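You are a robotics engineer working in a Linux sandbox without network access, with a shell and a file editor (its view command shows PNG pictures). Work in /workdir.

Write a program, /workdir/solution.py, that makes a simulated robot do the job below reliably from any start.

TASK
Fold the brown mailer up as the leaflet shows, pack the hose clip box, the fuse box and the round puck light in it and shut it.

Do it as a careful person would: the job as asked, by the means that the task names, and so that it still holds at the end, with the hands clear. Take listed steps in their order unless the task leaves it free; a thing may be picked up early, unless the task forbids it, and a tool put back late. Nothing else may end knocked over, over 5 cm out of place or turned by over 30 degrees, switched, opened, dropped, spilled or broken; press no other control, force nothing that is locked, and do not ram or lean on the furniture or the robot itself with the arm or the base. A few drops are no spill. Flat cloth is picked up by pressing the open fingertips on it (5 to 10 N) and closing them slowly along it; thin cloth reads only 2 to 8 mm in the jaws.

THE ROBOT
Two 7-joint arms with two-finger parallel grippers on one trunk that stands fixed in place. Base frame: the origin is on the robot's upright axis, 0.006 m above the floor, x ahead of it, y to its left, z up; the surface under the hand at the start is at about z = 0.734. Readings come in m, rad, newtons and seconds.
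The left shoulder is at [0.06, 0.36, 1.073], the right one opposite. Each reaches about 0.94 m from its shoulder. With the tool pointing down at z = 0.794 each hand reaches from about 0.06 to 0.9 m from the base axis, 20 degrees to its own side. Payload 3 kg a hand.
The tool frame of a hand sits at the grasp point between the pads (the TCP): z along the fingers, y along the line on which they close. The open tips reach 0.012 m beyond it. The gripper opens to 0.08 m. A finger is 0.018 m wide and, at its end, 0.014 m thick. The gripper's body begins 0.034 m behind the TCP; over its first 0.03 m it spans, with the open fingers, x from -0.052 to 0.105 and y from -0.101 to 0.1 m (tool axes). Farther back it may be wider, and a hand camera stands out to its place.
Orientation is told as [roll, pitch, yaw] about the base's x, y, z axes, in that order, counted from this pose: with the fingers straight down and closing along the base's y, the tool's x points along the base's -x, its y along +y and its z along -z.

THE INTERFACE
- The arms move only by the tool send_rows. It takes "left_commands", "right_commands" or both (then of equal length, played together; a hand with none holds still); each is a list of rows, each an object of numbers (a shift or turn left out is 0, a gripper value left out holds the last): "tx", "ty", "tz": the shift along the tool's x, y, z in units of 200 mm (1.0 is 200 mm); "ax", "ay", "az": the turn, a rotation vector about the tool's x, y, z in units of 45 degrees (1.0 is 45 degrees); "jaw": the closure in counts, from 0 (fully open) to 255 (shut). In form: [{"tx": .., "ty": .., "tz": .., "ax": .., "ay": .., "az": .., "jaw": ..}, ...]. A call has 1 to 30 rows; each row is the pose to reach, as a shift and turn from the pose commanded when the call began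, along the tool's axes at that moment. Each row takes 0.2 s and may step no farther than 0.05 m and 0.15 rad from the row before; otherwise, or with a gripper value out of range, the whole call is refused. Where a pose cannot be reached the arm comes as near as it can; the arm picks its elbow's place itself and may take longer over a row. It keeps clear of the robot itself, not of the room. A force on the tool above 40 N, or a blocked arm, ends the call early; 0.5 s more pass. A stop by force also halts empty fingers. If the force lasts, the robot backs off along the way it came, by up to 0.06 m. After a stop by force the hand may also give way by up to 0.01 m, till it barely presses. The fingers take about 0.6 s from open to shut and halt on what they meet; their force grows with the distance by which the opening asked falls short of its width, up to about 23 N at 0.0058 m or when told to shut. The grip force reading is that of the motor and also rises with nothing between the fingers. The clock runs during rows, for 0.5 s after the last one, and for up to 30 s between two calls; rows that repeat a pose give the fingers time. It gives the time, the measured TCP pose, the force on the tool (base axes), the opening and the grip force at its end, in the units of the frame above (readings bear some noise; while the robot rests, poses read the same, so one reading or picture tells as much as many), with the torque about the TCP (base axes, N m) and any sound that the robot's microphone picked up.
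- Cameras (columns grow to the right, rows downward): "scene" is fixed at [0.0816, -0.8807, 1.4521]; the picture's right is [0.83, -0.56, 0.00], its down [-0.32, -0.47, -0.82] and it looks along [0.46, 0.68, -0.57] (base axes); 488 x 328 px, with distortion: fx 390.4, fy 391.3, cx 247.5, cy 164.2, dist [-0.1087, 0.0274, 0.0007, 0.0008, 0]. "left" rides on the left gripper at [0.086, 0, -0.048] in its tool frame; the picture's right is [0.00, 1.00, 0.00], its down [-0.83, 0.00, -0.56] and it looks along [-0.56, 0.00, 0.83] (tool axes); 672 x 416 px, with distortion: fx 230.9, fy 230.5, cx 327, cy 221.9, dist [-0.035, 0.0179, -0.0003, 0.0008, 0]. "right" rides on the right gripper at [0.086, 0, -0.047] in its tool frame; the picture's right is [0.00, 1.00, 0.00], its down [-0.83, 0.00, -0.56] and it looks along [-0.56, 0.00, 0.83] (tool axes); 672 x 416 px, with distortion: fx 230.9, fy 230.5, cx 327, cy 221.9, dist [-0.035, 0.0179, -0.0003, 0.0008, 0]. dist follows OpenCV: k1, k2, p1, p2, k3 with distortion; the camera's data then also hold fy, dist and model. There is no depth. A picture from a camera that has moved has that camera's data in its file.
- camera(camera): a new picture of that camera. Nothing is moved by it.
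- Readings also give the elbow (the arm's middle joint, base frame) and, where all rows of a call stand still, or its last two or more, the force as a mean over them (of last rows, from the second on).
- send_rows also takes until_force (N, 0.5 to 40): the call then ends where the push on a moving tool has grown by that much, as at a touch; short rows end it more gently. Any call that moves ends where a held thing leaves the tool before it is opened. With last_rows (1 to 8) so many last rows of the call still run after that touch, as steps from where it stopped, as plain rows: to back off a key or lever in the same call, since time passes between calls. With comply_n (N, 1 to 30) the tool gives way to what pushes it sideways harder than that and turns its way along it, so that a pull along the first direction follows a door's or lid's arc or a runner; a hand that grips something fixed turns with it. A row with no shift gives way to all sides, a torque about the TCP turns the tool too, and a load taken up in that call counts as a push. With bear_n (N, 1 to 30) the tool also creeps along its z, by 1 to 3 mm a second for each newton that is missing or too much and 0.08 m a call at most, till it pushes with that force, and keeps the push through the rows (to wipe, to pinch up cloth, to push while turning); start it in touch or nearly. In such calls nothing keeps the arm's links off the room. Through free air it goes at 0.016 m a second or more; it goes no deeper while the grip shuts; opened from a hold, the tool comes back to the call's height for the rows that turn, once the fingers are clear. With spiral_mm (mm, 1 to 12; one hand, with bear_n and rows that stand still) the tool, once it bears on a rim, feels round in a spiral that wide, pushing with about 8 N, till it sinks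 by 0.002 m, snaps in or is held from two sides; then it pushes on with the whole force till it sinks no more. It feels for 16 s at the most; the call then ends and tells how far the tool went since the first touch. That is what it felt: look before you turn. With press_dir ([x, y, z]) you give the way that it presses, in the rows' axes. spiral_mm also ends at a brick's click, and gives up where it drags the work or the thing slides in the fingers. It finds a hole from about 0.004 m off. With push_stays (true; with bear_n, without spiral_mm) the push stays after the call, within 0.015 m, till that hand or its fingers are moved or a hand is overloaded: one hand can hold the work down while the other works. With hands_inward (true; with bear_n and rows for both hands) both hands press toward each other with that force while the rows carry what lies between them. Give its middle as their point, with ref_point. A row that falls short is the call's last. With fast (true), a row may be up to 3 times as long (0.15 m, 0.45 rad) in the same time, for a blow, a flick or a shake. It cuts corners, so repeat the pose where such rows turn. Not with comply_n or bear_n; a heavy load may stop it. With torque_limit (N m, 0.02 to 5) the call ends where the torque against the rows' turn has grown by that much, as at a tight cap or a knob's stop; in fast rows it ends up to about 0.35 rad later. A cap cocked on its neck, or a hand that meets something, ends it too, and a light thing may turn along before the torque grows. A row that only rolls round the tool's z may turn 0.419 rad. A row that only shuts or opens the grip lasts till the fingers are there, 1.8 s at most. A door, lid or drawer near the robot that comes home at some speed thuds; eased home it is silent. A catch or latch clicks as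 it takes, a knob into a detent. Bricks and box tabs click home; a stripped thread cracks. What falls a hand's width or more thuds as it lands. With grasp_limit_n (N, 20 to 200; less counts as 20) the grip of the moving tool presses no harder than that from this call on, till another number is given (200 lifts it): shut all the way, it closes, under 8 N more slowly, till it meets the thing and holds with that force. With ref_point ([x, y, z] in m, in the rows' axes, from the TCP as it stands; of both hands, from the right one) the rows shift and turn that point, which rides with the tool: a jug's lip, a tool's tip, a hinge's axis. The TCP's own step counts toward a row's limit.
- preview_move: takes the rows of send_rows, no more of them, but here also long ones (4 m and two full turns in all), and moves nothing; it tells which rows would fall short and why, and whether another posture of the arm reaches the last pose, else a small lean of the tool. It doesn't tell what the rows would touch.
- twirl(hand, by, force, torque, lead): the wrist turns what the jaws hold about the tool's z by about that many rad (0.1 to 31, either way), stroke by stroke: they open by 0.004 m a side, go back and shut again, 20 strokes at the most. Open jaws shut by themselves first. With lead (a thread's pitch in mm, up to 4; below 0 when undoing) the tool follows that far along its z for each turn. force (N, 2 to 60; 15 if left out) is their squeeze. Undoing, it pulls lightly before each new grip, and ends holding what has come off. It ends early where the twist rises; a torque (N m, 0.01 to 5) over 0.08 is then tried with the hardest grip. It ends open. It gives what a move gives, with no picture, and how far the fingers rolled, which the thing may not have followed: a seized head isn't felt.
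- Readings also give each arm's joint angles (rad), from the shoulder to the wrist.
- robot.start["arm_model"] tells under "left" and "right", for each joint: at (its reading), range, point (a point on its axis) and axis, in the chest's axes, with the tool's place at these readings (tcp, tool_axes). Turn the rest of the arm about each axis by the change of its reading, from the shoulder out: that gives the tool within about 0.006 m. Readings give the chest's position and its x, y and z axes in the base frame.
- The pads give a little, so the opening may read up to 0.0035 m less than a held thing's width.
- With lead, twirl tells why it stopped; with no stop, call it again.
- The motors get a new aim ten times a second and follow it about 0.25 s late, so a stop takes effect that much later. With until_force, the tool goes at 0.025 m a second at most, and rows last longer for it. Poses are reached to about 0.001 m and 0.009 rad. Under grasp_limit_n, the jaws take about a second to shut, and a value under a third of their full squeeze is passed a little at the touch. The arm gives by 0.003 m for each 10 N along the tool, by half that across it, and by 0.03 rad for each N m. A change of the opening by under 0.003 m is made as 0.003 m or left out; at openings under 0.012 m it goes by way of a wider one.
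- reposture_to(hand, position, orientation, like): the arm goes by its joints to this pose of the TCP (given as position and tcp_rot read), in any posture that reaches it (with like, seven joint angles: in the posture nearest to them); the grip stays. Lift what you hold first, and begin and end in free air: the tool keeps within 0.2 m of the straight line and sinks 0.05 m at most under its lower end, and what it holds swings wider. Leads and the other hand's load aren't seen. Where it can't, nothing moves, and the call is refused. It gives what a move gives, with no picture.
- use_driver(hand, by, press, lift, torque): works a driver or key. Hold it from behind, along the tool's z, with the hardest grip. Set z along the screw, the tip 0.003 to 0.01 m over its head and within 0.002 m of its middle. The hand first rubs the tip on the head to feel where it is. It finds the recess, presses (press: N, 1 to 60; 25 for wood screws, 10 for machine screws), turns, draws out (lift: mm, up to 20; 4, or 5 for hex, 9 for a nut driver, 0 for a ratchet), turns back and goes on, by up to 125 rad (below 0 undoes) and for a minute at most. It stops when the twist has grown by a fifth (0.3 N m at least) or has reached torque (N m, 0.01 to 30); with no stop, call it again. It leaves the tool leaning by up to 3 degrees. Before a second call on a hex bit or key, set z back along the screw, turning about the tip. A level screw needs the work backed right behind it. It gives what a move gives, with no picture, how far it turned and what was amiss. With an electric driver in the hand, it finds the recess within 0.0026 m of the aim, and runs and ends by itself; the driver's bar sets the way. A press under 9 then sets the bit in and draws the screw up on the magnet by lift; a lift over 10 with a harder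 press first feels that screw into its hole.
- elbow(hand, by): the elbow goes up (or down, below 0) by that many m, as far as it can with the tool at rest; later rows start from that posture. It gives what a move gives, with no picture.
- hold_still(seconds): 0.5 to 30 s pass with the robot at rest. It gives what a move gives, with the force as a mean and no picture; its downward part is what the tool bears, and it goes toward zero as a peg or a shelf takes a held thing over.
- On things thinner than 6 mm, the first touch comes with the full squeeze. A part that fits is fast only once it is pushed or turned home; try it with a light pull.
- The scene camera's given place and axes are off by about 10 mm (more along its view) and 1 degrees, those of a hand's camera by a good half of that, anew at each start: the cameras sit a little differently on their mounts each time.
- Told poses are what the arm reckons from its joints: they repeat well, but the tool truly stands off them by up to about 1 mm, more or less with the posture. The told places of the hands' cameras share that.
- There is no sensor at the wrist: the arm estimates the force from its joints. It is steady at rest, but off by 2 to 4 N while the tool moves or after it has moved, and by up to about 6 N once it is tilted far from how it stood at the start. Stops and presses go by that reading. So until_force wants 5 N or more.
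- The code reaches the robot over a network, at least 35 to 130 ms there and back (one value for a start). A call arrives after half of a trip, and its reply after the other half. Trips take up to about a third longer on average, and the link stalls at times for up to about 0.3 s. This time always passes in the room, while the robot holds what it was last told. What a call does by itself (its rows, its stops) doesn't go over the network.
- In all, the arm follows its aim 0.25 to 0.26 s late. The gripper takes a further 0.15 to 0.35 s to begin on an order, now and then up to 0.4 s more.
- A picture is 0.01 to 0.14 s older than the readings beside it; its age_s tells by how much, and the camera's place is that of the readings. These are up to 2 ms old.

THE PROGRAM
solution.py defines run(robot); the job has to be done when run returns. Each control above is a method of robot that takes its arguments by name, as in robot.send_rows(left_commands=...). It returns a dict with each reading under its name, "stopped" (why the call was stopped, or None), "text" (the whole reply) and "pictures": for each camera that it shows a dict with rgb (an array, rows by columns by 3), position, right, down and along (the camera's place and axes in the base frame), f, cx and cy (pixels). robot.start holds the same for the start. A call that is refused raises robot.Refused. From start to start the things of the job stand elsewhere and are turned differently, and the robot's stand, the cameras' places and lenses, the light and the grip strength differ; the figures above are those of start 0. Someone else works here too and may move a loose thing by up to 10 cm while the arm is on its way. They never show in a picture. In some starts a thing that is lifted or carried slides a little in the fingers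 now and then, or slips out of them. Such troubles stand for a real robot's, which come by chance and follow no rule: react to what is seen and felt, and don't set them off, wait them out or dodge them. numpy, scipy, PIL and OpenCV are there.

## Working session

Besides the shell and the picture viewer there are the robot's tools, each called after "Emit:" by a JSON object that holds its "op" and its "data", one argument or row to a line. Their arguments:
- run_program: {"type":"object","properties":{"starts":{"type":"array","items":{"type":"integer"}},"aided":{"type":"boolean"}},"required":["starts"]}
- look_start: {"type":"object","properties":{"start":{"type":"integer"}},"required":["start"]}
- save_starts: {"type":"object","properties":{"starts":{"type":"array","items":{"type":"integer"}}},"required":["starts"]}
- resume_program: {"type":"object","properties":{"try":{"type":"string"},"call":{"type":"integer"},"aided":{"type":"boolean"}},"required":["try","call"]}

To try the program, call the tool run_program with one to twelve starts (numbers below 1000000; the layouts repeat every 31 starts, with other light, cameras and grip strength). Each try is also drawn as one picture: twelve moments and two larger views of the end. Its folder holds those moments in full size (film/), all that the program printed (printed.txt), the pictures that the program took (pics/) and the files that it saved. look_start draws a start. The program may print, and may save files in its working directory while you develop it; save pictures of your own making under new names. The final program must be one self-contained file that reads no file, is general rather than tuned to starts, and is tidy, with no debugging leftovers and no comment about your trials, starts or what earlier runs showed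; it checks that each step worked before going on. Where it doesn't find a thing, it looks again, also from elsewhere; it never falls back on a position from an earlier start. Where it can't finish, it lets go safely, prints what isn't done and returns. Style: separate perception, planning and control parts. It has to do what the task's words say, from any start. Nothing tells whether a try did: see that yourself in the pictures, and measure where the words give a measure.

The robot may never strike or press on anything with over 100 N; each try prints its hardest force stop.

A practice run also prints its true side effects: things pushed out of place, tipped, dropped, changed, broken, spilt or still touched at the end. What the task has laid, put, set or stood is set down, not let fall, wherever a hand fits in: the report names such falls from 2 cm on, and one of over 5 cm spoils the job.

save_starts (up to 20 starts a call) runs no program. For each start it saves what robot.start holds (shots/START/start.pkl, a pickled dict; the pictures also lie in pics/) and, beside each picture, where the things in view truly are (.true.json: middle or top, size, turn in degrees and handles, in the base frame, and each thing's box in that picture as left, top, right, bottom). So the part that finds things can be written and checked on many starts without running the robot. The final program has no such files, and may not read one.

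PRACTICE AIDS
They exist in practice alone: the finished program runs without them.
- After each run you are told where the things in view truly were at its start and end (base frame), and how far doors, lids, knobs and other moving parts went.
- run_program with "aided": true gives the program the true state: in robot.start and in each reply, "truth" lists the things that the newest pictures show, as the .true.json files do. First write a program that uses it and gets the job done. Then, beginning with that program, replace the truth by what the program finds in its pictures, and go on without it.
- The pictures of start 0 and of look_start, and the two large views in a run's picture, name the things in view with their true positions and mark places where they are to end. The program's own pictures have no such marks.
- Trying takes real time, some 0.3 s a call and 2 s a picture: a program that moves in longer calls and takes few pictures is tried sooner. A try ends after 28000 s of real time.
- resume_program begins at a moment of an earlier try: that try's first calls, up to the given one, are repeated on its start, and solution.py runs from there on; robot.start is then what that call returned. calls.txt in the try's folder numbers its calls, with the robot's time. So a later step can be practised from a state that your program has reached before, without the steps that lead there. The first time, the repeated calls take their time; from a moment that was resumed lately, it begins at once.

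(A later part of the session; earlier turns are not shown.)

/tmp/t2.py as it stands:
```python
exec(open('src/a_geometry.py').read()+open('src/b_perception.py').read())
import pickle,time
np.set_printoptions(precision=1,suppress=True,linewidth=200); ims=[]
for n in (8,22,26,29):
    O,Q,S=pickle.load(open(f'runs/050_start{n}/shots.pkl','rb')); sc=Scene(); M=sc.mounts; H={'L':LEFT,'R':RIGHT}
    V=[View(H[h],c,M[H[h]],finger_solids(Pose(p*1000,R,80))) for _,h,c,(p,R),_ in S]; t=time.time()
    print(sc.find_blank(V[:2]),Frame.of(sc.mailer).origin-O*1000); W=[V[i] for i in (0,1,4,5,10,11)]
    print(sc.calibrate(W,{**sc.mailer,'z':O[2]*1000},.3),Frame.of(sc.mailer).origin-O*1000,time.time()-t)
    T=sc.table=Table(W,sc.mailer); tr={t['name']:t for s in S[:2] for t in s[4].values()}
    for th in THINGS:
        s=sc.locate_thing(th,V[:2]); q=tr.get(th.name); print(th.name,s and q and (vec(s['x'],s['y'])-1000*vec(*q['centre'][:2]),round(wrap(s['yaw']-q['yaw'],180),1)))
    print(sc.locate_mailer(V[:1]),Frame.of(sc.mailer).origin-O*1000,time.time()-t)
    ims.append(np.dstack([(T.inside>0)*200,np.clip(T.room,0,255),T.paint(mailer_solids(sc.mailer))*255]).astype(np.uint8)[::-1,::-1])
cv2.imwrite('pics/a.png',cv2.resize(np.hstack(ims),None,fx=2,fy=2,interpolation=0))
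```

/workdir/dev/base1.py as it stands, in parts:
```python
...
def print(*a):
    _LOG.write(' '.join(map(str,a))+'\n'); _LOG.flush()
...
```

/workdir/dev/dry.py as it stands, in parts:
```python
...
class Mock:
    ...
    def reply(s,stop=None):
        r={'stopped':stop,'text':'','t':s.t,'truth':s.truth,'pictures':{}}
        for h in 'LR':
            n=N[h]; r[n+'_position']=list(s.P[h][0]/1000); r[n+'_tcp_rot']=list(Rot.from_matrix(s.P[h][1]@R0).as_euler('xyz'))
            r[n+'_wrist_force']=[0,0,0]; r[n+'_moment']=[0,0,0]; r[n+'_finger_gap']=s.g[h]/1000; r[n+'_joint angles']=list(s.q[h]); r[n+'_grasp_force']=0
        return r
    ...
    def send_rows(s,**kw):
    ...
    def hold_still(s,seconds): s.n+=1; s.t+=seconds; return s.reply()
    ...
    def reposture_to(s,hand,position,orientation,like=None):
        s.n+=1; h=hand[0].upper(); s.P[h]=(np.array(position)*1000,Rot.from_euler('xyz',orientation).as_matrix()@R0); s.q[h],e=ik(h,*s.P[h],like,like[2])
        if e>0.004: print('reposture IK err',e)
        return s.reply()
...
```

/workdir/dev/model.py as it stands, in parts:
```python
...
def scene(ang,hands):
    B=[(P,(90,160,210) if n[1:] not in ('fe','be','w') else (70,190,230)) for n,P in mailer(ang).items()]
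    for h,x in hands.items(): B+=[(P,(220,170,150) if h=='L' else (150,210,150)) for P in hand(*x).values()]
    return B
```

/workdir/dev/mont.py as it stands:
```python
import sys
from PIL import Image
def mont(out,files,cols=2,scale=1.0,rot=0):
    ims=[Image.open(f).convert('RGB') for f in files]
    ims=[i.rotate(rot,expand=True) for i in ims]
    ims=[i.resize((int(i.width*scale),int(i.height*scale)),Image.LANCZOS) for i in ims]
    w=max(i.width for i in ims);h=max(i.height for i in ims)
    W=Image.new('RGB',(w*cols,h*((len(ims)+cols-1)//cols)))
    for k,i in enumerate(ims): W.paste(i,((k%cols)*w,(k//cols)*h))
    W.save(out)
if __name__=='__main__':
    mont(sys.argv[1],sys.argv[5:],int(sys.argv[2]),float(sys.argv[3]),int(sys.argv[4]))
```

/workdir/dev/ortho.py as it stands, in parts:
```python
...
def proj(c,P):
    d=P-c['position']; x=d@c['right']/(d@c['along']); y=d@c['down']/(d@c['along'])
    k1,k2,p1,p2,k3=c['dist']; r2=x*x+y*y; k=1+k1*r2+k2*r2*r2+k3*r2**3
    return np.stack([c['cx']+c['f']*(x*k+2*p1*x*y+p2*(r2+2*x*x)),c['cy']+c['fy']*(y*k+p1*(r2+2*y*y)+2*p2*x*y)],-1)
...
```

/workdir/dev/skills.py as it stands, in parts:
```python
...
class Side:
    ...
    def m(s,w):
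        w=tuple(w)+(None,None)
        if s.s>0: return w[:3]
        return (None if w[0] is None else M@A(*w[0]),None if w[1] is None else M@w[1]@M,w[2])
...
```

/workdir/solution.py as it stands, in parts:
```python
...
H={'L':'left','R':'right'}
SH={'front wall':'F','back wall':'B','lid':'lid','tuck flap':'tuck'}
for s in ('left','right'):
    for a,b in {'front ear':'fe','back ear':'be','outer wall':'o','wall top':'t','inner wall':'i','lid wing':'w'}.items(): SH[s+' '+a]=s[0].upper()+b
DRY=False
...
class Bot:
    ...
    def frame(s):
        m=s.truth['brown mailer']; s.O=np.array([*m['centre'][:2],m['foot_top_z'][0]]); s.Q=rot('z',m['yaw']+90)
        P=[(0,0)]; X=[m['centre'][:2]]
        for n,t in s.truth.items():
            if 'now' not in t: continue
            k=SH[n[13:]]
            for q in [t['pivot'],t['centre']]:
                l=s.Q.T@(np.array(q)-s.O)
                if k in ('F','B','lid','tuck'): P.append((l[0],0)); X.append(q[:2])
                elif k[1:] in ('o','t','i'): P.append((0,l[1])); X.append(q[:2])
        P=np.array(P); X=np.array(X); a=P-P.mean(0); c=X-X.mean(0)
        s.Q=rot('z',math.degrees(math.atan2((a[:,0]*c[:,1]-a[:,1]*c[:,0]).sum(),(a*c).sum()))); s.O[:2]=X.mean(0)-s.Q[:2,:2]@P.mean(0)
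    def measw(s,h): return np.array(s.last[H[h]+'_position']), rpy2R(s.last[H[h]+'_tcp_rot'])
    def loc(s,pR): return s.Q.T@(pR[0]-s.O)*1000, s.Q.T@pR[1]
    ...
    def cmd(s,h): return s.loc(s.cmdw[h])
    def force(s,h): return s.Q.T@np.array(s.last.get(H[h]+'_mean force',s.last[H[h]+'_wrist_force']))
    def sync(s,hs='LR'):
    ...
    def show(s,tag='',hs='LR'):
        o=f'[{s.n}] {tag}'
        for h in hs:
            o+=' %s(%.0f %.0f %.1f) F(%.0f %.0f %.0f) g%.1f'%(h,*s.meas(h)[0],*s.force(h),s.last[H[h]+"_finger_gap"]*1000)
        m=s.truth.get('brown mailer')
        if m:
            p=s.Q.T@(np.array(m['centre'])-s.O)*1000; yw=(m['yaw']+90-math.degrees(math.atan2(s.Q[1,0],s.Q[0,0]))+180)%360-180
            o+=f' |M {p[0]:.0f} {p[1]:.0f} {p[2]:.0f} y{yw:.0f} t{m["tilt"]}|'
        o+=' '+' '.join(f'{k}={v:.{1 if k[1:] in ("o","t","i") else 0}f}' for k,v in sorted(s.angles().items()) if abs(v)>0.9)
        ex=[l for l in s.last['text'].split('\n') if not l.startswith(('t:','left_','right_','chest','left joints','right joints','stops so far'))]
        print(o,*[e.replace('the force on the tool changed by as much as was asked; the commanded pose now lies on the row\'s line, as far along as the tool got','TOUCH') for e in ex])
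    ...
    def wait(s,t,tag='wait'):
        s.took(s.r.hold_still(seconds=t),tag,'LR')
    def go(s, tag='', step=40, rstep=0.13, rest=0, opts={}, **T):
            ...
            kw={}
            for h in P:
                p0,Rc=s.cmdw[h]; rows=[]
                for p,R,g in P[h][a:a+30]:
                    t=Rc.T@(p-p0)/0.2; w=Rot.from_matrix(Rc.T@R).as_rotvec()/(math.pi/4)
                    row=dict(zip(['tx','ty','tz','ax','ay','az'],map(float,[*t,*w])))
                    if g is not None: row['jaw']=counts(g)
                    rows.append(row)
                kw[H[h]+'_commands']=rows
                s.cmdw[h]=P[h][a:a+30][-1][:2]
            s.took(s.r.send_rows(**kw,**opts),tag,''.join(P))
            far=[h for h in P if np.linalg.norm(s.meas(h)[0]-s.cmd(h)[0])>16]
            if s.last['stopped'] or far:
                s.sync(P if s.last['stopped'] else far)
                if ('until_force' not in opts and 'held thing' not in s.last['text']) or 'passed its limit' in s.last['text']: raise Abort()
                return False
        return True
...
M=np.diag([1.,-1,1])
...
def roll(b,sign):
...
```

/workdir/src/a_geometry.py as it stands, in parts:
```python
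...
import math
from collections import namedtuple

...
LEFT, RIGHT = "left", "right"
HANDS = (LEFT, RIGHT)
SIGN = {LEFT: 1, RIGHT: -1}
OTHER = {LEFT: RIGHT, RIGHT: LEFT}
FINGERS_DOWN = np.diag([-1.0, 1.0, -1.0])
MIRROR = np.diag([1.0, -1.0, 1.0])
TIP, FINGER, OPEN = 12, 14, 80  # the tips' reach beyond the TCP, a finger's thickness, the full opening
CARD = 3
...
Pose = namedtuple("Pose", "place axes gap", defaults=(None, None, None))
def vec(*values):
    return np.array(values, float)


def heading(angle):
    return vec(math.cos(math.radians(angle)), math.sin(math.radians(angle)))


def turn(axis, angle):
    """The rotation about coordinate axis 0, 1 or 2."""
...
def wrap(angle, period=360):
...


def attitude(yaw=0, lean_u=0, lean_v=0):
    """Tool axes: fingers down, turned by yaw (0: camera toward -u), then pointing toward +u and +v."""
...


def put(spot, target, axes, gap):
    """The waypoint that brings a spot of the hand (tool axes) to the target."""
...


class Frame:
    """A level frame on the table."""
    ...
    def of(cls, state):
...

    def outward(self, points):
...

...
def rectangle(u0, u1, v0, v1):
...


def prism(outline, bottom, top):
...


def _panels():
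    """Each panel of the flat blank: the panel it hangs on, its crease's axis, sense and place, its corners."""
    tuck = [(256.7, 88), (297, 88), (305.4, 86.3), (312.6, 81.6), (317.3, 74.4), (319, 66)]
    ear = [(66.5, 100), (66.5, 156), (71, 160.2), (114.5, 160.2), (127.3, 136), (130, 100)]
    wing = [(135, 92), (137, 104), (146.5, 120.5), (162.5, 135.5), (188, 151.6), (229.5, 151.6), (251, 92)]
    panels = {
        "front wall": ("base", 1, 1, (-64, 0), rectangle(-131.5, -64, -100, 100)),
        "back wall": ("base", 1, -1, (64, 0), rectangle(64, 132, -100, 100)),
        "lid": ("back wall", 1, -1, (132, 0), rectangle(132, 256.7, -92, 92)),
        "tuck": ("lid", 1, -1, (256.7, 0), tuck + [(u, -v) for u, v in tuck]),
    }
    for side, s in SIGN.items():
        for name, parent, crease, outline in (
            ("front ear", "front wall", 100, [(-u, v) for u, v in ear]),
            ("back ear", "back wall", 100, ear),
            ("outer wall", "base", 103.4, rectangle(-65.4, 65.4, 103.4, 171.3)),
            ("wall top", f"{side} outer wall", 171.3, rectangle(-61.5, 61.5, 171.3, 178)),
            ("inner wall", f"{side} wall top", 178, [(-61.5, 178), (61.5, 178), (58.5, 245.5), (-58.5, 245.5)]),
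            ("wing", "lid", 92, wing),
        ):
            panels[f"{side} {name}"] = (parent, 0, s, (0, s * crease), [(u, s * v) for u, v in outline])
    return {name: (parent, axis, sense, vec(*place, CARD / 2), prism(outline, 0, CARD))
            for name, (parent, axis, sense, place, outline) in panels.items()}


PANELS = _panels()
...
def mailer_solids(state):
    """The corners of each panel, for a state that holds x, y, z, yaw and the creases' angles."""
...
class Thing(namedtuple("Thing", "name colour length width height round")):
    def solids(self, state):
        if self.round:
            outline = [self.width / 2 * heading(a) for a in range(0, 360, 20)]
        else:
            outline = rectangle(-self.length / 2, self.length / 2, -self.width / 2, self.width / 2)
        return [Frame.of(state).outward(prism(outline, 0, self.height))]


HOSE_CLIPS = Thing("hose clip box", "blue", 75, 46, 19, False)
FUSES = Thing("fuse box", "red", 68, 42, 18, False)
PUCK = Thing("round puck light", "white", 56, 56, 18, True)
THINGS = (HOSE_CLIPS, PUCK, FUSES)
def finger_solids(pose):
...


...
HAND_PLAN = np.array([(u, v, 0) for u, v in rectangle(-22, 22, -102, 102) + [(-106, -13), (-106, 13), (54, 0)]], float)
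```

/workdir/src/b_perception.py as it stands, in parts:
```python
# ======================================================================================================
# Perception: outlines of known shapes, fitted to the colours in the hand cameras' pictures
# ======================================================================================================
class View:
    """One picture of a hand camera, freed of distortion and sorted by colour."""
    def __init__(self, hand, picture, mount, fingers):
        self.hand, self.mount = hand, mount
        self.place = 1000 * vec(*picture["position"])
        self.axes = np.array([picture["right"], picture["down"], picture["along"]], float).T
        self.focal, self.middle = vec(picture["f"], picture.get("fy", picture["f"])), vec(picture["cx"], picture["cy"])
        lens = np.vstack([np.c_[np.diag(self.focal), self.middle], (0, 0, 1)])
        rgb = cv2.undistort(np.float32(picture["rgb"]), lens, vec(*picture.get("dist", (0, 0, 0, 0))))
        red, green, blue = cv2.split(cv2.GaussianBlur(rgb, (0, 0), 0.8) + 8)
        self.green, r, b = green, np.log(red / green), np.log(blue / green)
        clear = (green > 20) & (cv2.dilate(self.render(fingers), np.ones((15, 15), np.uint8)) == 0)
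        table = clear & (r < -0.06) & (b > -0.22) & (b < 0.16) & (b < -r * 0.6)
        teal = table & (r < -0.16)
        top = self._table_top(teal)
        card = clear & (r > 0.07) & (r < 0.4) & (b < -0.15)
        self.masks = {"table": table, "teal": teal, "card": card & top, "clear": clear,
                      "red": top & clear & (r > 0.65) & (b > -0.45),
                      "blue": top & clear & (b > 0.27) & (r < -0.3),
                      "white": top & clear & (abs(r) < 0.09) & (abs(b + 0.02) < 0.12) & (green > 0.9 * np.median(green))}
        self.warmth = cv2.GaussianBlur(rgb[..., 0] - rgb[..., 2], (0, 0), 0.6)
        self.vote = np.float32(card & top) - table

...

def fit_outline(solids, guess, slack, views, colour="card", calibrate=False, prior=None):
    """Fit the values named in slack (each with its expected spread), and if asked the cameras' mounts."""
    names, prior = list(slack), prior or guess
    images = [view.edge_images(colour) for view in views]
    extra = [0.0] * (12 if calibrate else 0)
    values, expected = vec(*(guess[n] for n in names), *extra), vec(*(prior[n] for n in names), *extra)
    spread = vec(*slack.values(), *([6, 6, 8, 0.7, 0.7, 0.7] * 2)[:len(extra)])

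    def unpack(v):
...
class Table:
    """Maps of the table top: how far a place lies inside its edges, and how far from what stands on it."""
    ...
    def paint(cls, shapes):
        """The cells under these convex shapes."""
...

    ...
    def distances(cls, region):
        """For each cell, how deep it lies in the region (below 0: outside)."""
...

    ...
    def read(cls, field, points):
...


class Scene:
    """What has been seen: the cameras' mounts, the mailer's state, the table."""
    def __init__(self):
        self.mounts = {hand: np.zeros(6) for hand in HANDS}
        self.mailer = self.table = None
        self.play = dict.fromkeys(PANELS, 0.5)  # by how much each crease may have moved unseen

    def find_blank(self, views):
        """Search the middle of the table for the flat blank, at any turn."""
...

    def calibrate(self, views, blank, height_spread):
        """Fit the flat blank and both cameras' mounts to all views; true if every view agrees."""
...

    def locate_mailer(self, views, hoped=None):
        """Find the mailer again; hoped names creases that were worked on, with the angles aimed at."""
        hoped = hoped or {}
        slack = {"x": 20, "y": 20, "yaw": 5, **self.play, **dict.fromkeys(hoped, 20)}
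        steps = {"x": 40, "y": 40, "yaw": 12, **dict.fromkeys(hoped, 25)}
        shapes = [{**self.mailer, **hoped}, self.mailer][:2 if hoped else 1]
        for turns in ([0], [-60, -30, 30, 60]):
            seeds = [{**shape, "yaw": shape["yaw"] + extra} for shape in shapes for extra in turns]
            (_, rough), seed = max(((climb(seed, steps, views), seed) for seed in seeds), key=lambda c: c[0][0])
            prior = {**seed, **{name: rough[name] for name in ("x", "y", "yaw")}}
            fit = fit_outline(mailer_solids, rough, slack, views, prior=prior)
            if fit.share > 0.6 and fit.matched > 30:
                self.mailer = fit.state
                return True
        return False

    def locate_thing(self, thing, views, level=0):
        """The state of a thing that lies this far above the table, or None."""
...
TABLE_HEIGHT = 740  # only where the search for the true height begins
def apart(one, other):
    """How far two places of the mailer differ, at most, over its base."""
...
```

View /workdir/pics/a.png

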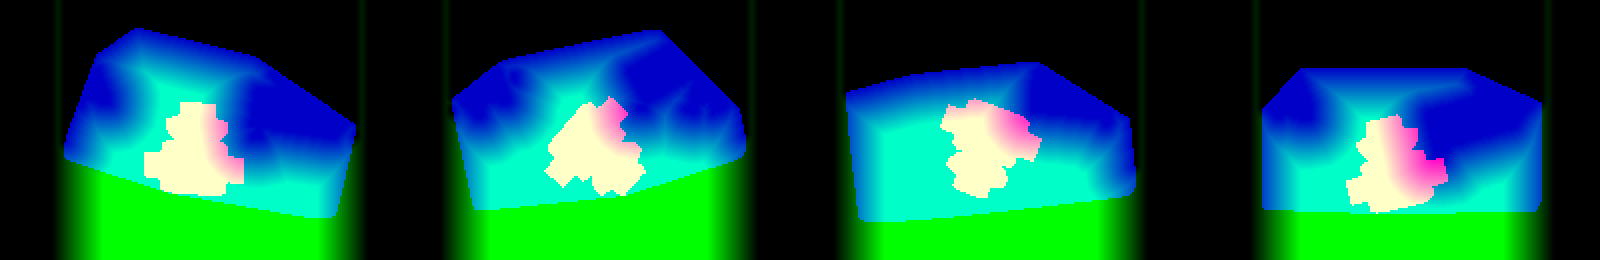

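```bash
cd /workdir && cat > /tmp/t3.py <<'E'
exec(open('src/a_geometry.py').read()+open('src/b_perception.py').read())
import pickle
np.set_printoptions(precision=2,suppress=True,linewidth=200)
for n in (8,22,26,29):
    O,Q,S=pickle.load(open(f'runs/050_start{n}/shots.pkl','rb')); _,h,c,(p,R),tr=S[0]; v=View(LEFT,c,np.zeros(6),finger_solids(Pose(p*1000,R,80)))
    import sys; sys.path.insert(0,'dev'); from ortho import proj
    q=proj({k:np.array(x) for k,x in c.items()},vec(*tr['round puck light']['centre'])).astype(int); a=c['rgb'][q[1]-5:q[1]+5,q[0]-5:q[0]+5].reshape(-1,3).mean(0)+8
    print(n,a,np.log(a/a[1]),v.masks['white'][q[1]-25:q[1]+25,q[0]-25:q[0]+25].sum(),tr['round puck light']['centre'])
E
python3 /tmp/t3.py
```

```text
8 [248.8  238.46 228.53] [ 0.04  0.   -0.04] 613 [0.598, 0.283, 0.753]
22 [234.9  238.1  234.31] [-0.01  0.   -0.02] 702 [0.442, 0.311, 0.743]
26 [224.21 220.66 211.49] [ 0.02  0.   -0.04] 865 [0.404, 0.342, 0.749]
29 [232.75 226.49 219.9 ] [ 0.03  0.   -0.03] 1031 [0.382, 0.369, 0.756]
```

```bash
cd /workdir && cat > /tmp/t3.py <<'E'
exec(open('src/a_geometry.py').read()+open('src/b_perception.py').read())
import pickle
ims=[]
for n,i in ((8,0),(22,0),(22,1)):
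    O,Q,S=pickle.load(open(f'runs/050_start{n}/shots.pkl','rb')); _,h,c,(p,R),tr=S[i]; v=View(LEFT,c,np.zeros(6),finger_solids(Pose(p*1000,R,80))); m=v.masks
    o=np.dstack([m['table']*120+m['teal']*120,m['white']*255,m['card']*200]).astype(np.uint8)
    ims.append(np.hstack([c['rgb'][...,::-1],o])[::-1,::-1])
cv2.imwrite('pics/a.png',cv2.resize(np.vstack(ims),None,fx=.75,fy=.75,interpolation=cv2.INTER_AREA))
E
python3 /tmp/t3.py
```

```text
(no output)
```

View /workdir/pics/a.png

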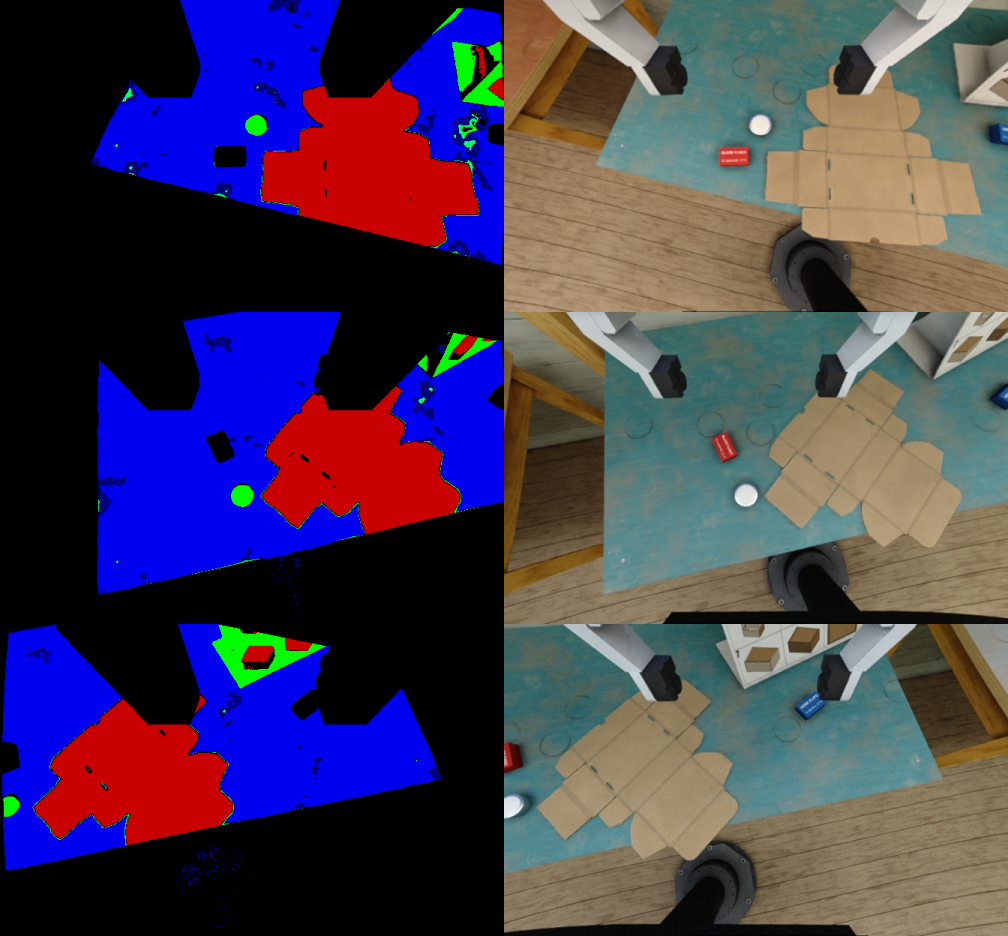

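```bash
cd /workdir && cat > /tmp/t3.py <<'E'
exec(open('src/a_geometry.py').read()+open('src/b_perception.py').read())
import pickle,sys; sys.path.insert(0,'dev'); from ortho import proj
ims=[]
for n in (8,22,29):
    O,Q,S=pickle.load(open(f'runs/050_start{n}/shots.pkl','rb')); row=[]
    for i in (0,1,3,5,10,12):
        _,h,c,(p,R),tr=S[i]; P=vec(*S[0][4]['round puck light']['centre']); q=proj({k:np.array(x) for k,x in c.items()},P)
        row.append(cv2.resize(cv2.getRectSubPix(c['rgb'],(70,60),tuple(np.clip(q,0,700))),None,fx=2.5,fy=2.5,interpolation=cv2.INTER_CUBIC)[::-1,::-1,::-1])
    ims.append(np.hstack(row))
cv2.imwrite('pics/a.png',np.vstack(ims))
E
python3 /tmp/t3.py; ls runs/044_start8/pics | grep png; python3 dev/mont.py pics/b.png 2 0.8 180 $(ls runs/044_start8/pics/*left.png | tail -2)
```

```text
239_left.png
247_left.png
256_left.png
270_scene.png
```

View /workdir/pics/a.png

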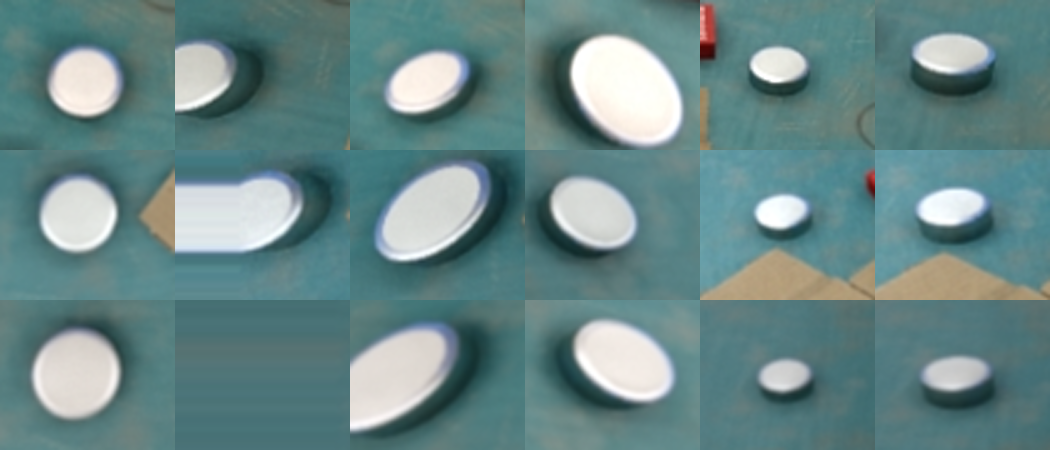

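View /workdir/pics/b.png

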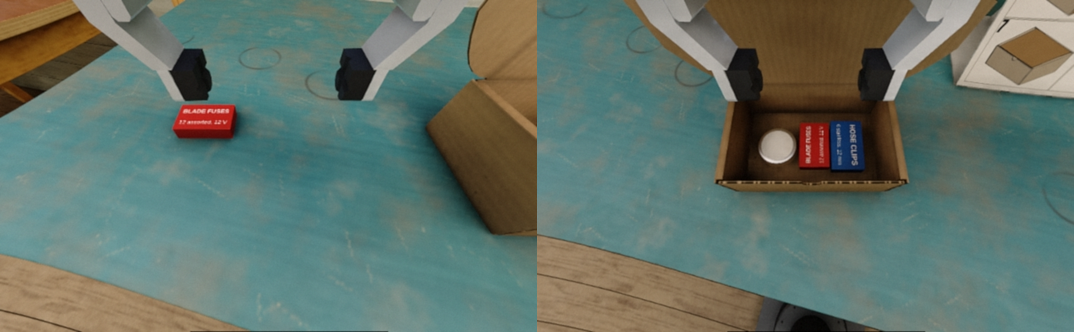

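```bash
cd /workdir && cut -c1-150 runs/046_start8/out.txt | sed 's/ B=.*lid/ lid/' | head -30; cat runs/048_start8/out.txt | sed 's/ B=.*lid/ lid/' | cut -c1-150; cut -c1-150 runs/027_start8/out.txt | head -8; cut -c1-150 runs/028_start8/out.txt; cut -c1-150 runs/024_start8/out.txt
python3 - <<'E'
s=open('src/b_perception.py').read()
s=s.replace('np.ones((15, 15), np.uint8)','np.ones((5, 5))').replace('(r < 0.4) & (b < -0.15)','(r < 0.52) & (b < -0.17)').replace('clear = (green > 20)','clear = (green > 14)')
s=s.replace('(abs(r) < 0.09) & (abs(b + 0.02) < 0.12) & (green > 0.9 * np.median(green))}','(abs(r) < 0.11) & (abs(b) < 0.17) & (green > 1.2 * cv2.blur(green, (151, 151)))}')
open('src/b_perception.py','w').write(s)
s=open('src/a_geometry.py').read()
a=s.index('    def solids(self, state):'); b=s.index('HOSE_CLIPS =')
s=s[:a]+'''    def solids(self, state):
        """The part that has the thing's colour; of the puck, that is its top alone."""
        if self.round:
            shape = prism([(self.width / 2 - 1.5) * heading(a) for a in range(0, 360, 20)], self.height - 2, self.height - 1)
        else:
            shape = prism(rectangle(-self.length / 2, self.length / 2, -self.width / 2, self.width / 2), 0, self.height)
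        return [Frame.of(state).outward(shape)]


'''+s[b:]
open('src/a_geometry.py','w').write(s)
E
python3 /tmp/t2.py | grep puck
```

```text
[223] unload L(72 71 225.1) F(1 1 8) g2.9 |M -0 -0 2 y0 t0| lid=-4 tuck=5
[224] carry L(72 62 223.3) F(1 -2 1) g2.9 |M 23 -5 2 y-6 t0| lid=8 tuck=-8
[225] carry L(71 73 223.3) F(1 -3 4) g2.9 |M 29 0 2 y0 t0| lid=8 tuck=-8
[226] open L(71 73 231.3) F(-1 -1 -1) g79.3 |M 18 1 2 y0 t0| lid=1
[227] lift L(71 73 281.0) F(0 -0 -1) g79.3 |M 18 1 2 y0 t0| lid=1
[230] over R(84 0 224.8) F(1 1 -0) g80.0 |M -0 -0 2 y0 t0| lid=1
[231] tuck R(56 -0 213.9) F(0 3 8) g80.0 |M -0 -0 2 y0 t0| lid=2 tuck=30
[232] tuck R(43 0 158.4) F(-1 0 3) g80.0 |M 5 -1 2 y1 t0| lid=2 tuck=102
[233] up R(48 -0 261.8) F(2 2 -1) g80.0 |M 6 -1 2 y1 t0| lid=2 tuck=51
[234] on R(85 -0 229.4) F(1 2 0) g80.0 |M 6 -1 2 y1 t0| lid=2 tuck=51
[235] lid R(6 0 164.3) F(2 1 2) g80.0 |M 6 -1 2 y1 t0| lid=31 tuck=83
[236] lid R(-32 -0 150.5) F(2 1 2) g60.7 |M 5 -2 2 y1 t0| lid=42 tuck=83
[237] stop L(100 -1 49.2) F(2 0 0) g79.3 |M 5 -2 2 y1 t0| lid=42 tuck=83
[238] stop L(81 -1 49.8) F(4 -1 0) g79.3 |M 2 -3 2 y0 t0| lid=41 tuck=86
[239] die R(-25 -1 135.5) F(-2 1 4) g43.0 |M 2 -3 2 y0 t0| lid=48 tuck=112
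[240] in R(-34 -0 119.0) F(0 2 4) g43.3 |M 2 -2 2 y0 t0| lid=58 tuck=113
[241] in R(-42 -0 99.0) F(1 -0 2) g43.4 |M 1 -2 2 y0 t0| lid=69 tuck=112
[244] over R(-46 0 107.5) F(4 1 1) g57.8 |M -1 -1 2 y0 t0| lid=69 tuck=103
[245] away L(184 1 74.2) F(-1 -1 0) g79.3 |M -2 -1 2 y0 t0| lid=69 tuck=103
[246] down R(-50 -0 97.4) F(2 0 3) g57.8 |M -2 -1 2 y0 t0| lid=78 tuck=99
[247] down R(-50 -0 88.1) F(1 2 4) g57.7 |M -2 -1 2 y0 t0| lid=87 tuck=93
[248] down R(-50 -0 84.2) F(-0 2 2) g57.7 |M -2 -1 2 y0 t0| lid=90 tuck=90
[249] bear R(-50 -0 81.7) F(0 4 10) g57.6 |M -2 -1 2 y0 t0| lid=91 tuck=88
[250] wait L(184 1 74.2) F(-0 -1 0) g79.3 R(-50 -0 81.7) F(0 4 12) g57.6 |M -2 -2 2 y0 t0| lid=91 tuck=88
[251] lift R(-50 -0 136.3) F(1 1 -0) g57.8 |M -2 -1 2 y0 t0| lid=91 tuck=89
[252] wait L(184 1 74.1) F(0 -0 1) g79.3 R(-50 -0 136.3) F(2 1 -1) g57.8 |M -2 -1 2 y0 t0| lid=91 tuck=89
[27] a L(322 22 30.9) F(6 1 -1) g0.0 |M -1 0 1 y0 t0| F=85 Rfe=-11 tuck=30
[28] a L(316 22 55.6) F(4 1 -2) g0.0 |M -1 0 1 y0 t0| B=2 F=85 Rfe=-11 lid=4 tuck=31
[29] a L(303 21 91.5) F(2 1 -2) g0.0 |M -1 0 2 y0 t0| B=8 F=85 Rfe=-11 lid=8 tuck=34
[30] a L(263 21 156.6) F(3 1 -1) g0.0 |M -1 0 1 y0 t0| B=21 F=85 Rfe=-11 lid=15 tuck=34
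[31] a L(223 21 194.9) F(4 1 0) g0.0 |M -1 0 1 y0 t0| B=34 F=85 Rfe=-11 lid=14 tuck=34
[32] a L(166 20 226.3) F(4 1 1) g0.0 |M -1 0 1 y0 t0| B=49 F=85 Rfe=-11 lid=14 tuck=35
[33] b L(76 20 244.6) F(3 -1 3) g0.0 |M -1 0 1 y0 t0| B=74 F=85 Rfe=-11 lid=13 tuck=34
[34] b L(-20 21 221.7) F(2 -0 2) g0.0 |M -1 0 1 y0 t0| B=104 F=85 Rfe=-11 lid=10 tuck=27
[35] b L(-117 21 135.8) F(1 -0 2) g0.0 |M 0 -0 2 y-0 t0| F=85 Lfe=-11 Rfe=-11 lid=12 tuck=25
[36] open L(-77 21 135.8) F(-3 -2 1) g80.0 |M 1 0 2 y-0 t0| F=85 Lfe=-11 Rbe=-2 Rfe=-11 lid=10 tuck=28
[37] c L(4 21 110.5) F(0 0 2) g79.9 |M 2 0 2 y-0 t0| B=136 F=85 Rbe=-3 Rfe=-11 lid=8 tuck=21
[38] c L(80 20 54.4) F(-1 -0 7) g80.0 |M 4 0 2 y-1 t0| B=137 F=85 Lbe=-4 Rbe=-4 Rfe=-11 lid=1
[39] c L(76 21 49.2) F(8 -0 13) g79.2 |M 4 0 2 y-1 t0| B=142 F=85 Lbe=-10 Rbe=-10 Rfe=-11 lid=1
[40] wait L(74 21 46.4) F(6 0 10) g79.6 R(1 -215 17.2) F(-3 -0 21) g80.0 |M 4 0 2 y-1 t0| B=146 F=85 Lbe=-23 Rbe=-23 Rfe=-11 lid=1
[41] rel L(200 19 150.2) F(-1 -0 -1) g80.0 |M 4 0 2 y-1 t0| B=86 Lbe=-9 Rbe=-9 Rfe=-11 lid=1 tuck=21
[18] touch L(341 56 14.3) F(1 -1 2) g0.0 |M -1 -0 2 y-0 t0| F=85 Rfe=-11 stopped in row 11 (left hand): TOUCH
[19] in L(328 56 15.0) F(7 -1 0) g0.0 |M -1 -0 2 y1 t0| F=85 Rfe=-11
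[20] arc L(322 57 36.8) F(9 2 -4) g0.0 |M -2 -1 2 y1 t0| F=85 Rfe=-11 tuck=21
[21] arc L(307 57 60.9) F(8 1 2) g0.0 |M -2 -1 2 y1 t0| F=85 Rfe=-11 tuck=48
[22] rel L(330 55 65.8) F(-1 0 -1) g0.0 |M -2 -1 2 y1 t0| F=85 Rfe=-11 tuck=20
round puck light (array([-2.2, -0.1]), np.float64(-54.2))
round puck light (array([-1.1, -1.6]), np.float64(-48.5))
round puck light (array([-1.2, -0.5]), np.float64(-42.9))
round puck light (array([-0.8, -0.4]), np.float64(-79.0))
```

```bash
cd /workdir && cat > src/c_planning.py <<'E'
# ======================================================================================================
# Planning: where to work, and the hands' paths (in the mailer's frame, for its left side)
# ======================================================================================================

CRUISE = 340  # a height that clears the raised lid and the leaflet
SHOULDER = {hand: vec(60, 360 * sign) for hand, sign in SIGN.items()}


def short(value, wanted):
    return np.maximum(wanted - value, 0)


def rim(points, spacing=30):
    """Points all round the convex hull of these, as seen from above."""
    ring = cv2.convexHull(np.float32(np.asarray(points)[:, :2]))[:, 0]
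    sides = [np.linspace(a, b, int(np.linalg.norm(b - a) / spacing) + 1, endpoint=False)
             for a, b in zip(ring, np.roll(ring, -1, axis=0))]
    return np.pad(np.vstack(sides), ((0, 0), (0, 1)))


def spread_over(places, points):
    """The points of the mailer's frame in the base frame, for each place (x, y, yaw) of the mailer."""
    points, (x, y, yaw) = np.asarray(points, float), np.asarray(places, float).T[:, :, None]
    c, s = np.cos(np.radians(yaw)), np.sin(np.radians(yaw))
    return np.stack([x + c * points[:, 0] - s * points[:, 1], y + s * points[:, 0] + c * points[:, 1]], -1)


def place_of(state):
    return vec(state["x"], state["y"], wrap(state["yaw"]))


def card_plan(state):
    """The outlines of the mailer's panels in its own frame."""
    return [rim(solid) for solid in mailer_solids({**state, "x": 0, "y": 0, "yaw": 0})]


class Site(namedtuple("Site", "home leeway wrists rests hands tips")):
    """What a step asks of the mailer's place: the best one (x, y, yaw) and how far off it may be, where the
    wrists have to reach, what must lie on the table, and the room for the hands and for their tips."""

    def cost(self, table, places):
        cost = 10 * (((places - self.home) / self.leeway) ** 2).sum(1)
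        for hand, *spot in self.wrists:
            reach = np.linalg.norm(spread_over(places, [spot])[:, 0] - SHOULDER[hand], axis=1)
            cost += 3 * (short(reach, 335) + short(795, reach))
        cost += 3 * short(Table.read(table.inside, spread_over(places, self.rests)).min(1), 12)
        return cost + 5 * short(Table.read(table.room, spread_over(places, rim(self.hands))).min(1), 20)

    def choose(self, table, present=None):
        """The place to work at: the present one if it is about as good as the best."""
        offsets = list(itertools.product(range(-100, 101, 10), range(-140, 281, 20), range(-20, 21, 5)))
        places = self.home + np.array(offsets, float)
        costs = self.cost(table, places)
        if present is not None and self.cost(table, present[None])[0] < costs.min() + 15:
            return present
        return places[costs.argmin()]

    def mirrored(self):
        def flip(points):
            return [(u, -v) for u, v in points]
        wrists = [(OTHER[hand], u, -v) for hand, u, v in self.wrists]
        return Site(self.home, self.leeway, wrists, flip(self.rests), flip(self.hands), flip(self.tips))


FRONT_SITE = Site((470, 20, 0), (60, 50, 6), [], [(-150, -30), (-150, 30), (30, -125), (30, 125)],
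                  [(-60, 250), (60, 250), (230, 152), (319, 88), (319, -88), (230, -152), (60, -250), (-60, -250)],
                  rectangle(-260, 0, -105, 105))
BACK_SITE = Site((450, 40, 0), (40, 70, 8), [(LEFT, 315, 20), (RIGHT, 0, -250)], [(-63, -224), (-30, 100)],
                 [(-100, -340), (20, -340), (105, -250), (300, -100), (450, -30), (450, 90), (60, 250)],
                 rectangle(300, 365, 0, 70))
LEFT_SITE = Site((540, 0, 0), (40, 70, 6), [(LEFT, -31, 301), (RIGHT, -65, -130)], [(-64, -100), (-45, 275)],
                 [(-60, -250), (60, -250), (170, -150), (290, 40), (170, 350), (0, 405), (-60, 405)],
                 rectangle(-45, 90, 100, 350))
SIDE_SITE = {LEFT: LEFT_SITE, RIGHT: LEFT_SITE.mirrored()}
BOX_SITE = Site((540, 0, 0), (40, 70, 6), [(LEFT, 70, 0), (RIGHT, 70, 0)], rectangle(-64, 64, -103, 103),
                [(-60, -370), (30, -370), (150, -260), (150, 260), (30, 370), (-60, 370)], rectangle(-64, 64, -103, 103))
SHUT_SITE = Site((510, -10, 90), (40, 60, 6), [(LEFT, 300, 0), (RIGHT, 110, 0)], rectangle(-85, 85, -103, 103),
                 [(-190, -70), (-190, 110), (340, 105), (340, -105), (-64, -105)], rectangle(-85, 85, -103, 103))
SITES = (FRONT_SITE, BACK_SITE, *SIDE_SITE.values(), BOX_SITE, SHUT_SITE)
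HUB = (20, 0)  # round this point of the blank, card reaches at least 135 mm in all directions


def plan_slide(table, state, goal):
    """Places (x, y, yaw) by which the mailer gets to the goal, on the table and clear of the leaflet."""
    start, card = place_of(state), np.vstack(card_plan(state))
    least = min(25, Table.read(table.room, spread_over([start, goal], card)).min() - 2)
    best = (np.inf, None)
    for total in {wrap(goal[2] - start[2] + bias) - bias for bias in (-40, 40)}:
        end = vec(goal[0], goal[1], start[2] + total)
        for dx, dy, part in itertools.product(range(-80, 121, 40), range(-80, 201, 40), (0, 0.5, 1)):
            via = vec(*((start + end)[:2] / 2 + (dx, dy)), start[2] + part * total)
            lengths = [np.linalg.norm((via - other) * (1, 1, 2.3)) for other in (start, end)]
            route = np.vstack([np.linspace(start, via, int(lengths[0] / 15) + 1, endpoint=False),
                               np.linspace(via, end, int(lengths[1] / 15) + 2)])
            swept = spread_over(route, card)
            lacking = (short(Table.read(table.room, swept).min(), least) + short(swept[..., 0].min(), 200) / 3
                       + short(Table.read(table.inside, spread_over(route, [HUB])).min(), 100) / 3)
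            best = min(best, (sum(lengths) + 20 * lacking, route), key=lambda option: option[0])
    return best[1]


def zone_of(state, route, site):
    """The cells that the card sweeps along the route, and the fingertips at its end."""
    shapes = [shape for panel in card_plan(state) for shape in spread_over(route, panel)]
    return Table.paint([*shapes, *spread_over(route[-1:], site.tips)]) > 0


def parking_place(table, zone, spot, neighbours, hand):
    """The nearest free place on the table, outside the zone."""
    grid = Table.GRID[..., :2]
    reach = np.linalg.norm(grid - SHOULDER[hand], axis=-1)
    lacking = (2 * short(Table.distances(~zone), 70) + 3 * short(table.inside, 65) + short(table.room, 115)
               + short(reach, 350) + short(730, reach)
               + sum(short(np.linalg.norm(grid - other, axis=-1), 115) for other in neighbours))
    return grid.reshape(-1, 2)[(np.linalg.norm(grid - spot, axis=-1) + 20 * lacking).argmin()]


def grip_yaw(table, mailer, thing, state, neighbours, hand):
    """The hand's yaw for taking a thing across its width, with the most room for body and fingers."""
    raised = [solid for solid in mailer_solids(mailer) if solid[:, 2].max() > mailer["z"] + 40]
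    from_walls = Table.distances(Table.paint(raised) == 0)
    easy = -20 * SIGN[hand]

    def cost(yaw):
        place = [(state["x"], state["y"], yaw)]
        body, fingers = spread_over(place, rim(HAND_PLAN)), spread_over(place, [(0, -45), (0, 45)])
        lacking = short(Table.read(table.room, body).min(), 5) + short(Table.read(from_walls, body).min(), 15)
        lacking += sum(short(np.linalg.norm(fingers - other, axis=-1).min(), 58) for other in neighbours)
        return 10 * lacking + abs(yaw - easy)

    yaws = range(-240, 241, 20) if thing.round else [wrap(state["yaw"], 180) + extra for extra in (-180, 0, 180)]
    return min((yaw for yaw in yaws if -190 < yaw * SIGN[hand] < 65), key=cost)


def detour(table, start, end):
    """A point between two others, drawn back toward the robot as far as the hand needs to pass the leaflet."""
    def cost(via):
        line = np.vstack([np.linspace(start, via, 10), np.linspace(via, end, 10)])
        return short(Table.read(table.room, line), 130).sum() + np.linalg.norm(via - (start + end) / 2)
    return min(((start + end) / 2 - (back, 0) for back in (0, 40, 80)), key=cost)


def spine(back, lid, tuck, along):
    """(u, z) of the outer face, this far along back wall, lid and tuck when their creases are so bent."""
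    point, angle = vec(64, CARD / 2), 0
    for length, bend in ((68, back), (124.7, lid), (np.inf, tuck)):
        angle += bend
        point = point + min(along, length) * heading(angle)
        along -= length
        if along <= 0:
            break
    return point + CARD / 2 * heading(angle - 90)


def flank(outer, top, inner, along):
    """(v, z) of the inner wall's outer face, this far along it, when the side's creases are so bent."""
    point = vec(103.4, CARD / 2) + 67.9 * heading(outer) + 6.7 * heading(outer + top)
    return point + along * heading(outer + top + inner) + CARD / 2 * heading(outer + top + inner - 90)


class FrontWall:
    """A fingertip's outer edge, set by angle and radius about the front crease."""

    SPOT = (0, OPEN / 2 + FINGER, TIP)
    HOLD = Pose((32, -68, 21), attitude(180, -20), OPEN)

    @classmethod
    def at(cls, angle, radius, v=-20, rise=0):
        out, up = radius * heading(angle)
        return put(cls.SPOT, (-64 - out, v, up + rise), attitude(-90), OPEN)

    @classmethod
    def lift(cls):
        return [cls.at(a, 61.5 + a / 25) for a in range(3, 46, 3)]

    @classmethod
    def overfold(cls):
        return ([cls.at(a, 67, 92, -15) for a in range(20, 91, 10)]
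                + [cls.at(a, 54, 92, 2) for a in np.linspace(100, 148, 6)])

    @classmethod
    def leave(cls):
        return [cls.at(a, 58, 92, 2) for a in range(140, 89, -10)] + [Pose((-150, 92, 72)), Pose((-150, 110, 130))]


class BackWall:
    """Back wall, lid and tuck are raised as one, by a fingertip behind the slightly bent tuck."""

    SPOT = (0, -FINGER, TIP)
    HOLD_LID = Pose((190, -55, 21), attitude(90, 0, 8), OPEN)
    HOLD_SIDE = Pose((0, -215, 21), attitude(90, 0, 10), OPEN)

    @staticmethod
    def at(point, v=20, lean=8, gap=0):
        return put((0, -FINGER - gap / 2, TIP), (point[0], v, max(point[1], 0)), attitude(-90, lean), gap)

    @classmethod
    def tuck_edge(cls, angle, radius, rise=0):
        return cls.at((256.7, rise) + radius * heading(angle), v=55)

    @classmethod
    def take_up(cls):
        return [cls.at(np.maximum(spine(0, 0, tuck, 255) - (2, 17.5), 1.5)) for tuck in (18, 23, 28, 32)]

    @classmethod
    def raise_up(cls):
        def low(angle):
            flex = min(angle, 22)
            return cls.at(spine(angle, 0.72 * flex, 32 - 0.2 * flex, 255) - (2, 17.5))
        return ([low(a) for a in (1, 2, 3, *range(4, 23, 2), *range(25, 51, 5))]
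                + [cls.at(spine(a, 15.8, 24, 235), lean=max(0, 18 - a / 5)) for a in range(55, 101, 5)]
                + [cls.over(a, 235, 0) for a in range(105, 136, 5)])

    @classmethod
    def over(cls, angle, along, gap=OPEN):
        lid, tuck = 4 + 11 * max(along - 68, 0) / along, 20 + max(along - 193, 0) / 5.25
        return cls.at(spine(angle, lid, tuck, along) + (0, 0.5), lean=0, gap=gap)

    @classmethod
    def slide_down(cls):
        return [cls.over(135, d) for d in (200, 185, 150)] + [cls.over(136, d) for d in (120, 90, 70, 54)]

    @classmethod
    def nudge(cls, angle, load=0):
        return cls.at(spine(angle, 9 * load, 21 + 5 * load, 232), v=40, lean=0)


def fork(bend, back, hinge, table):
    """A flap on the upright back wall or lid, led round between the slightly open fingers."""
    yaw, lean_u, lean_v, radius, height, gap = (np.interp(bend, table[0], row) for row in table[1:])
    (c, s), (across, up) = heading(bend), heading(back)
    depth = radius * s - CARD / 2 * c
    point = (64 + height * across - depth * up, hinge + radius * c + CARD / 2 * s, CARD / 2 + height * up + depth * across)
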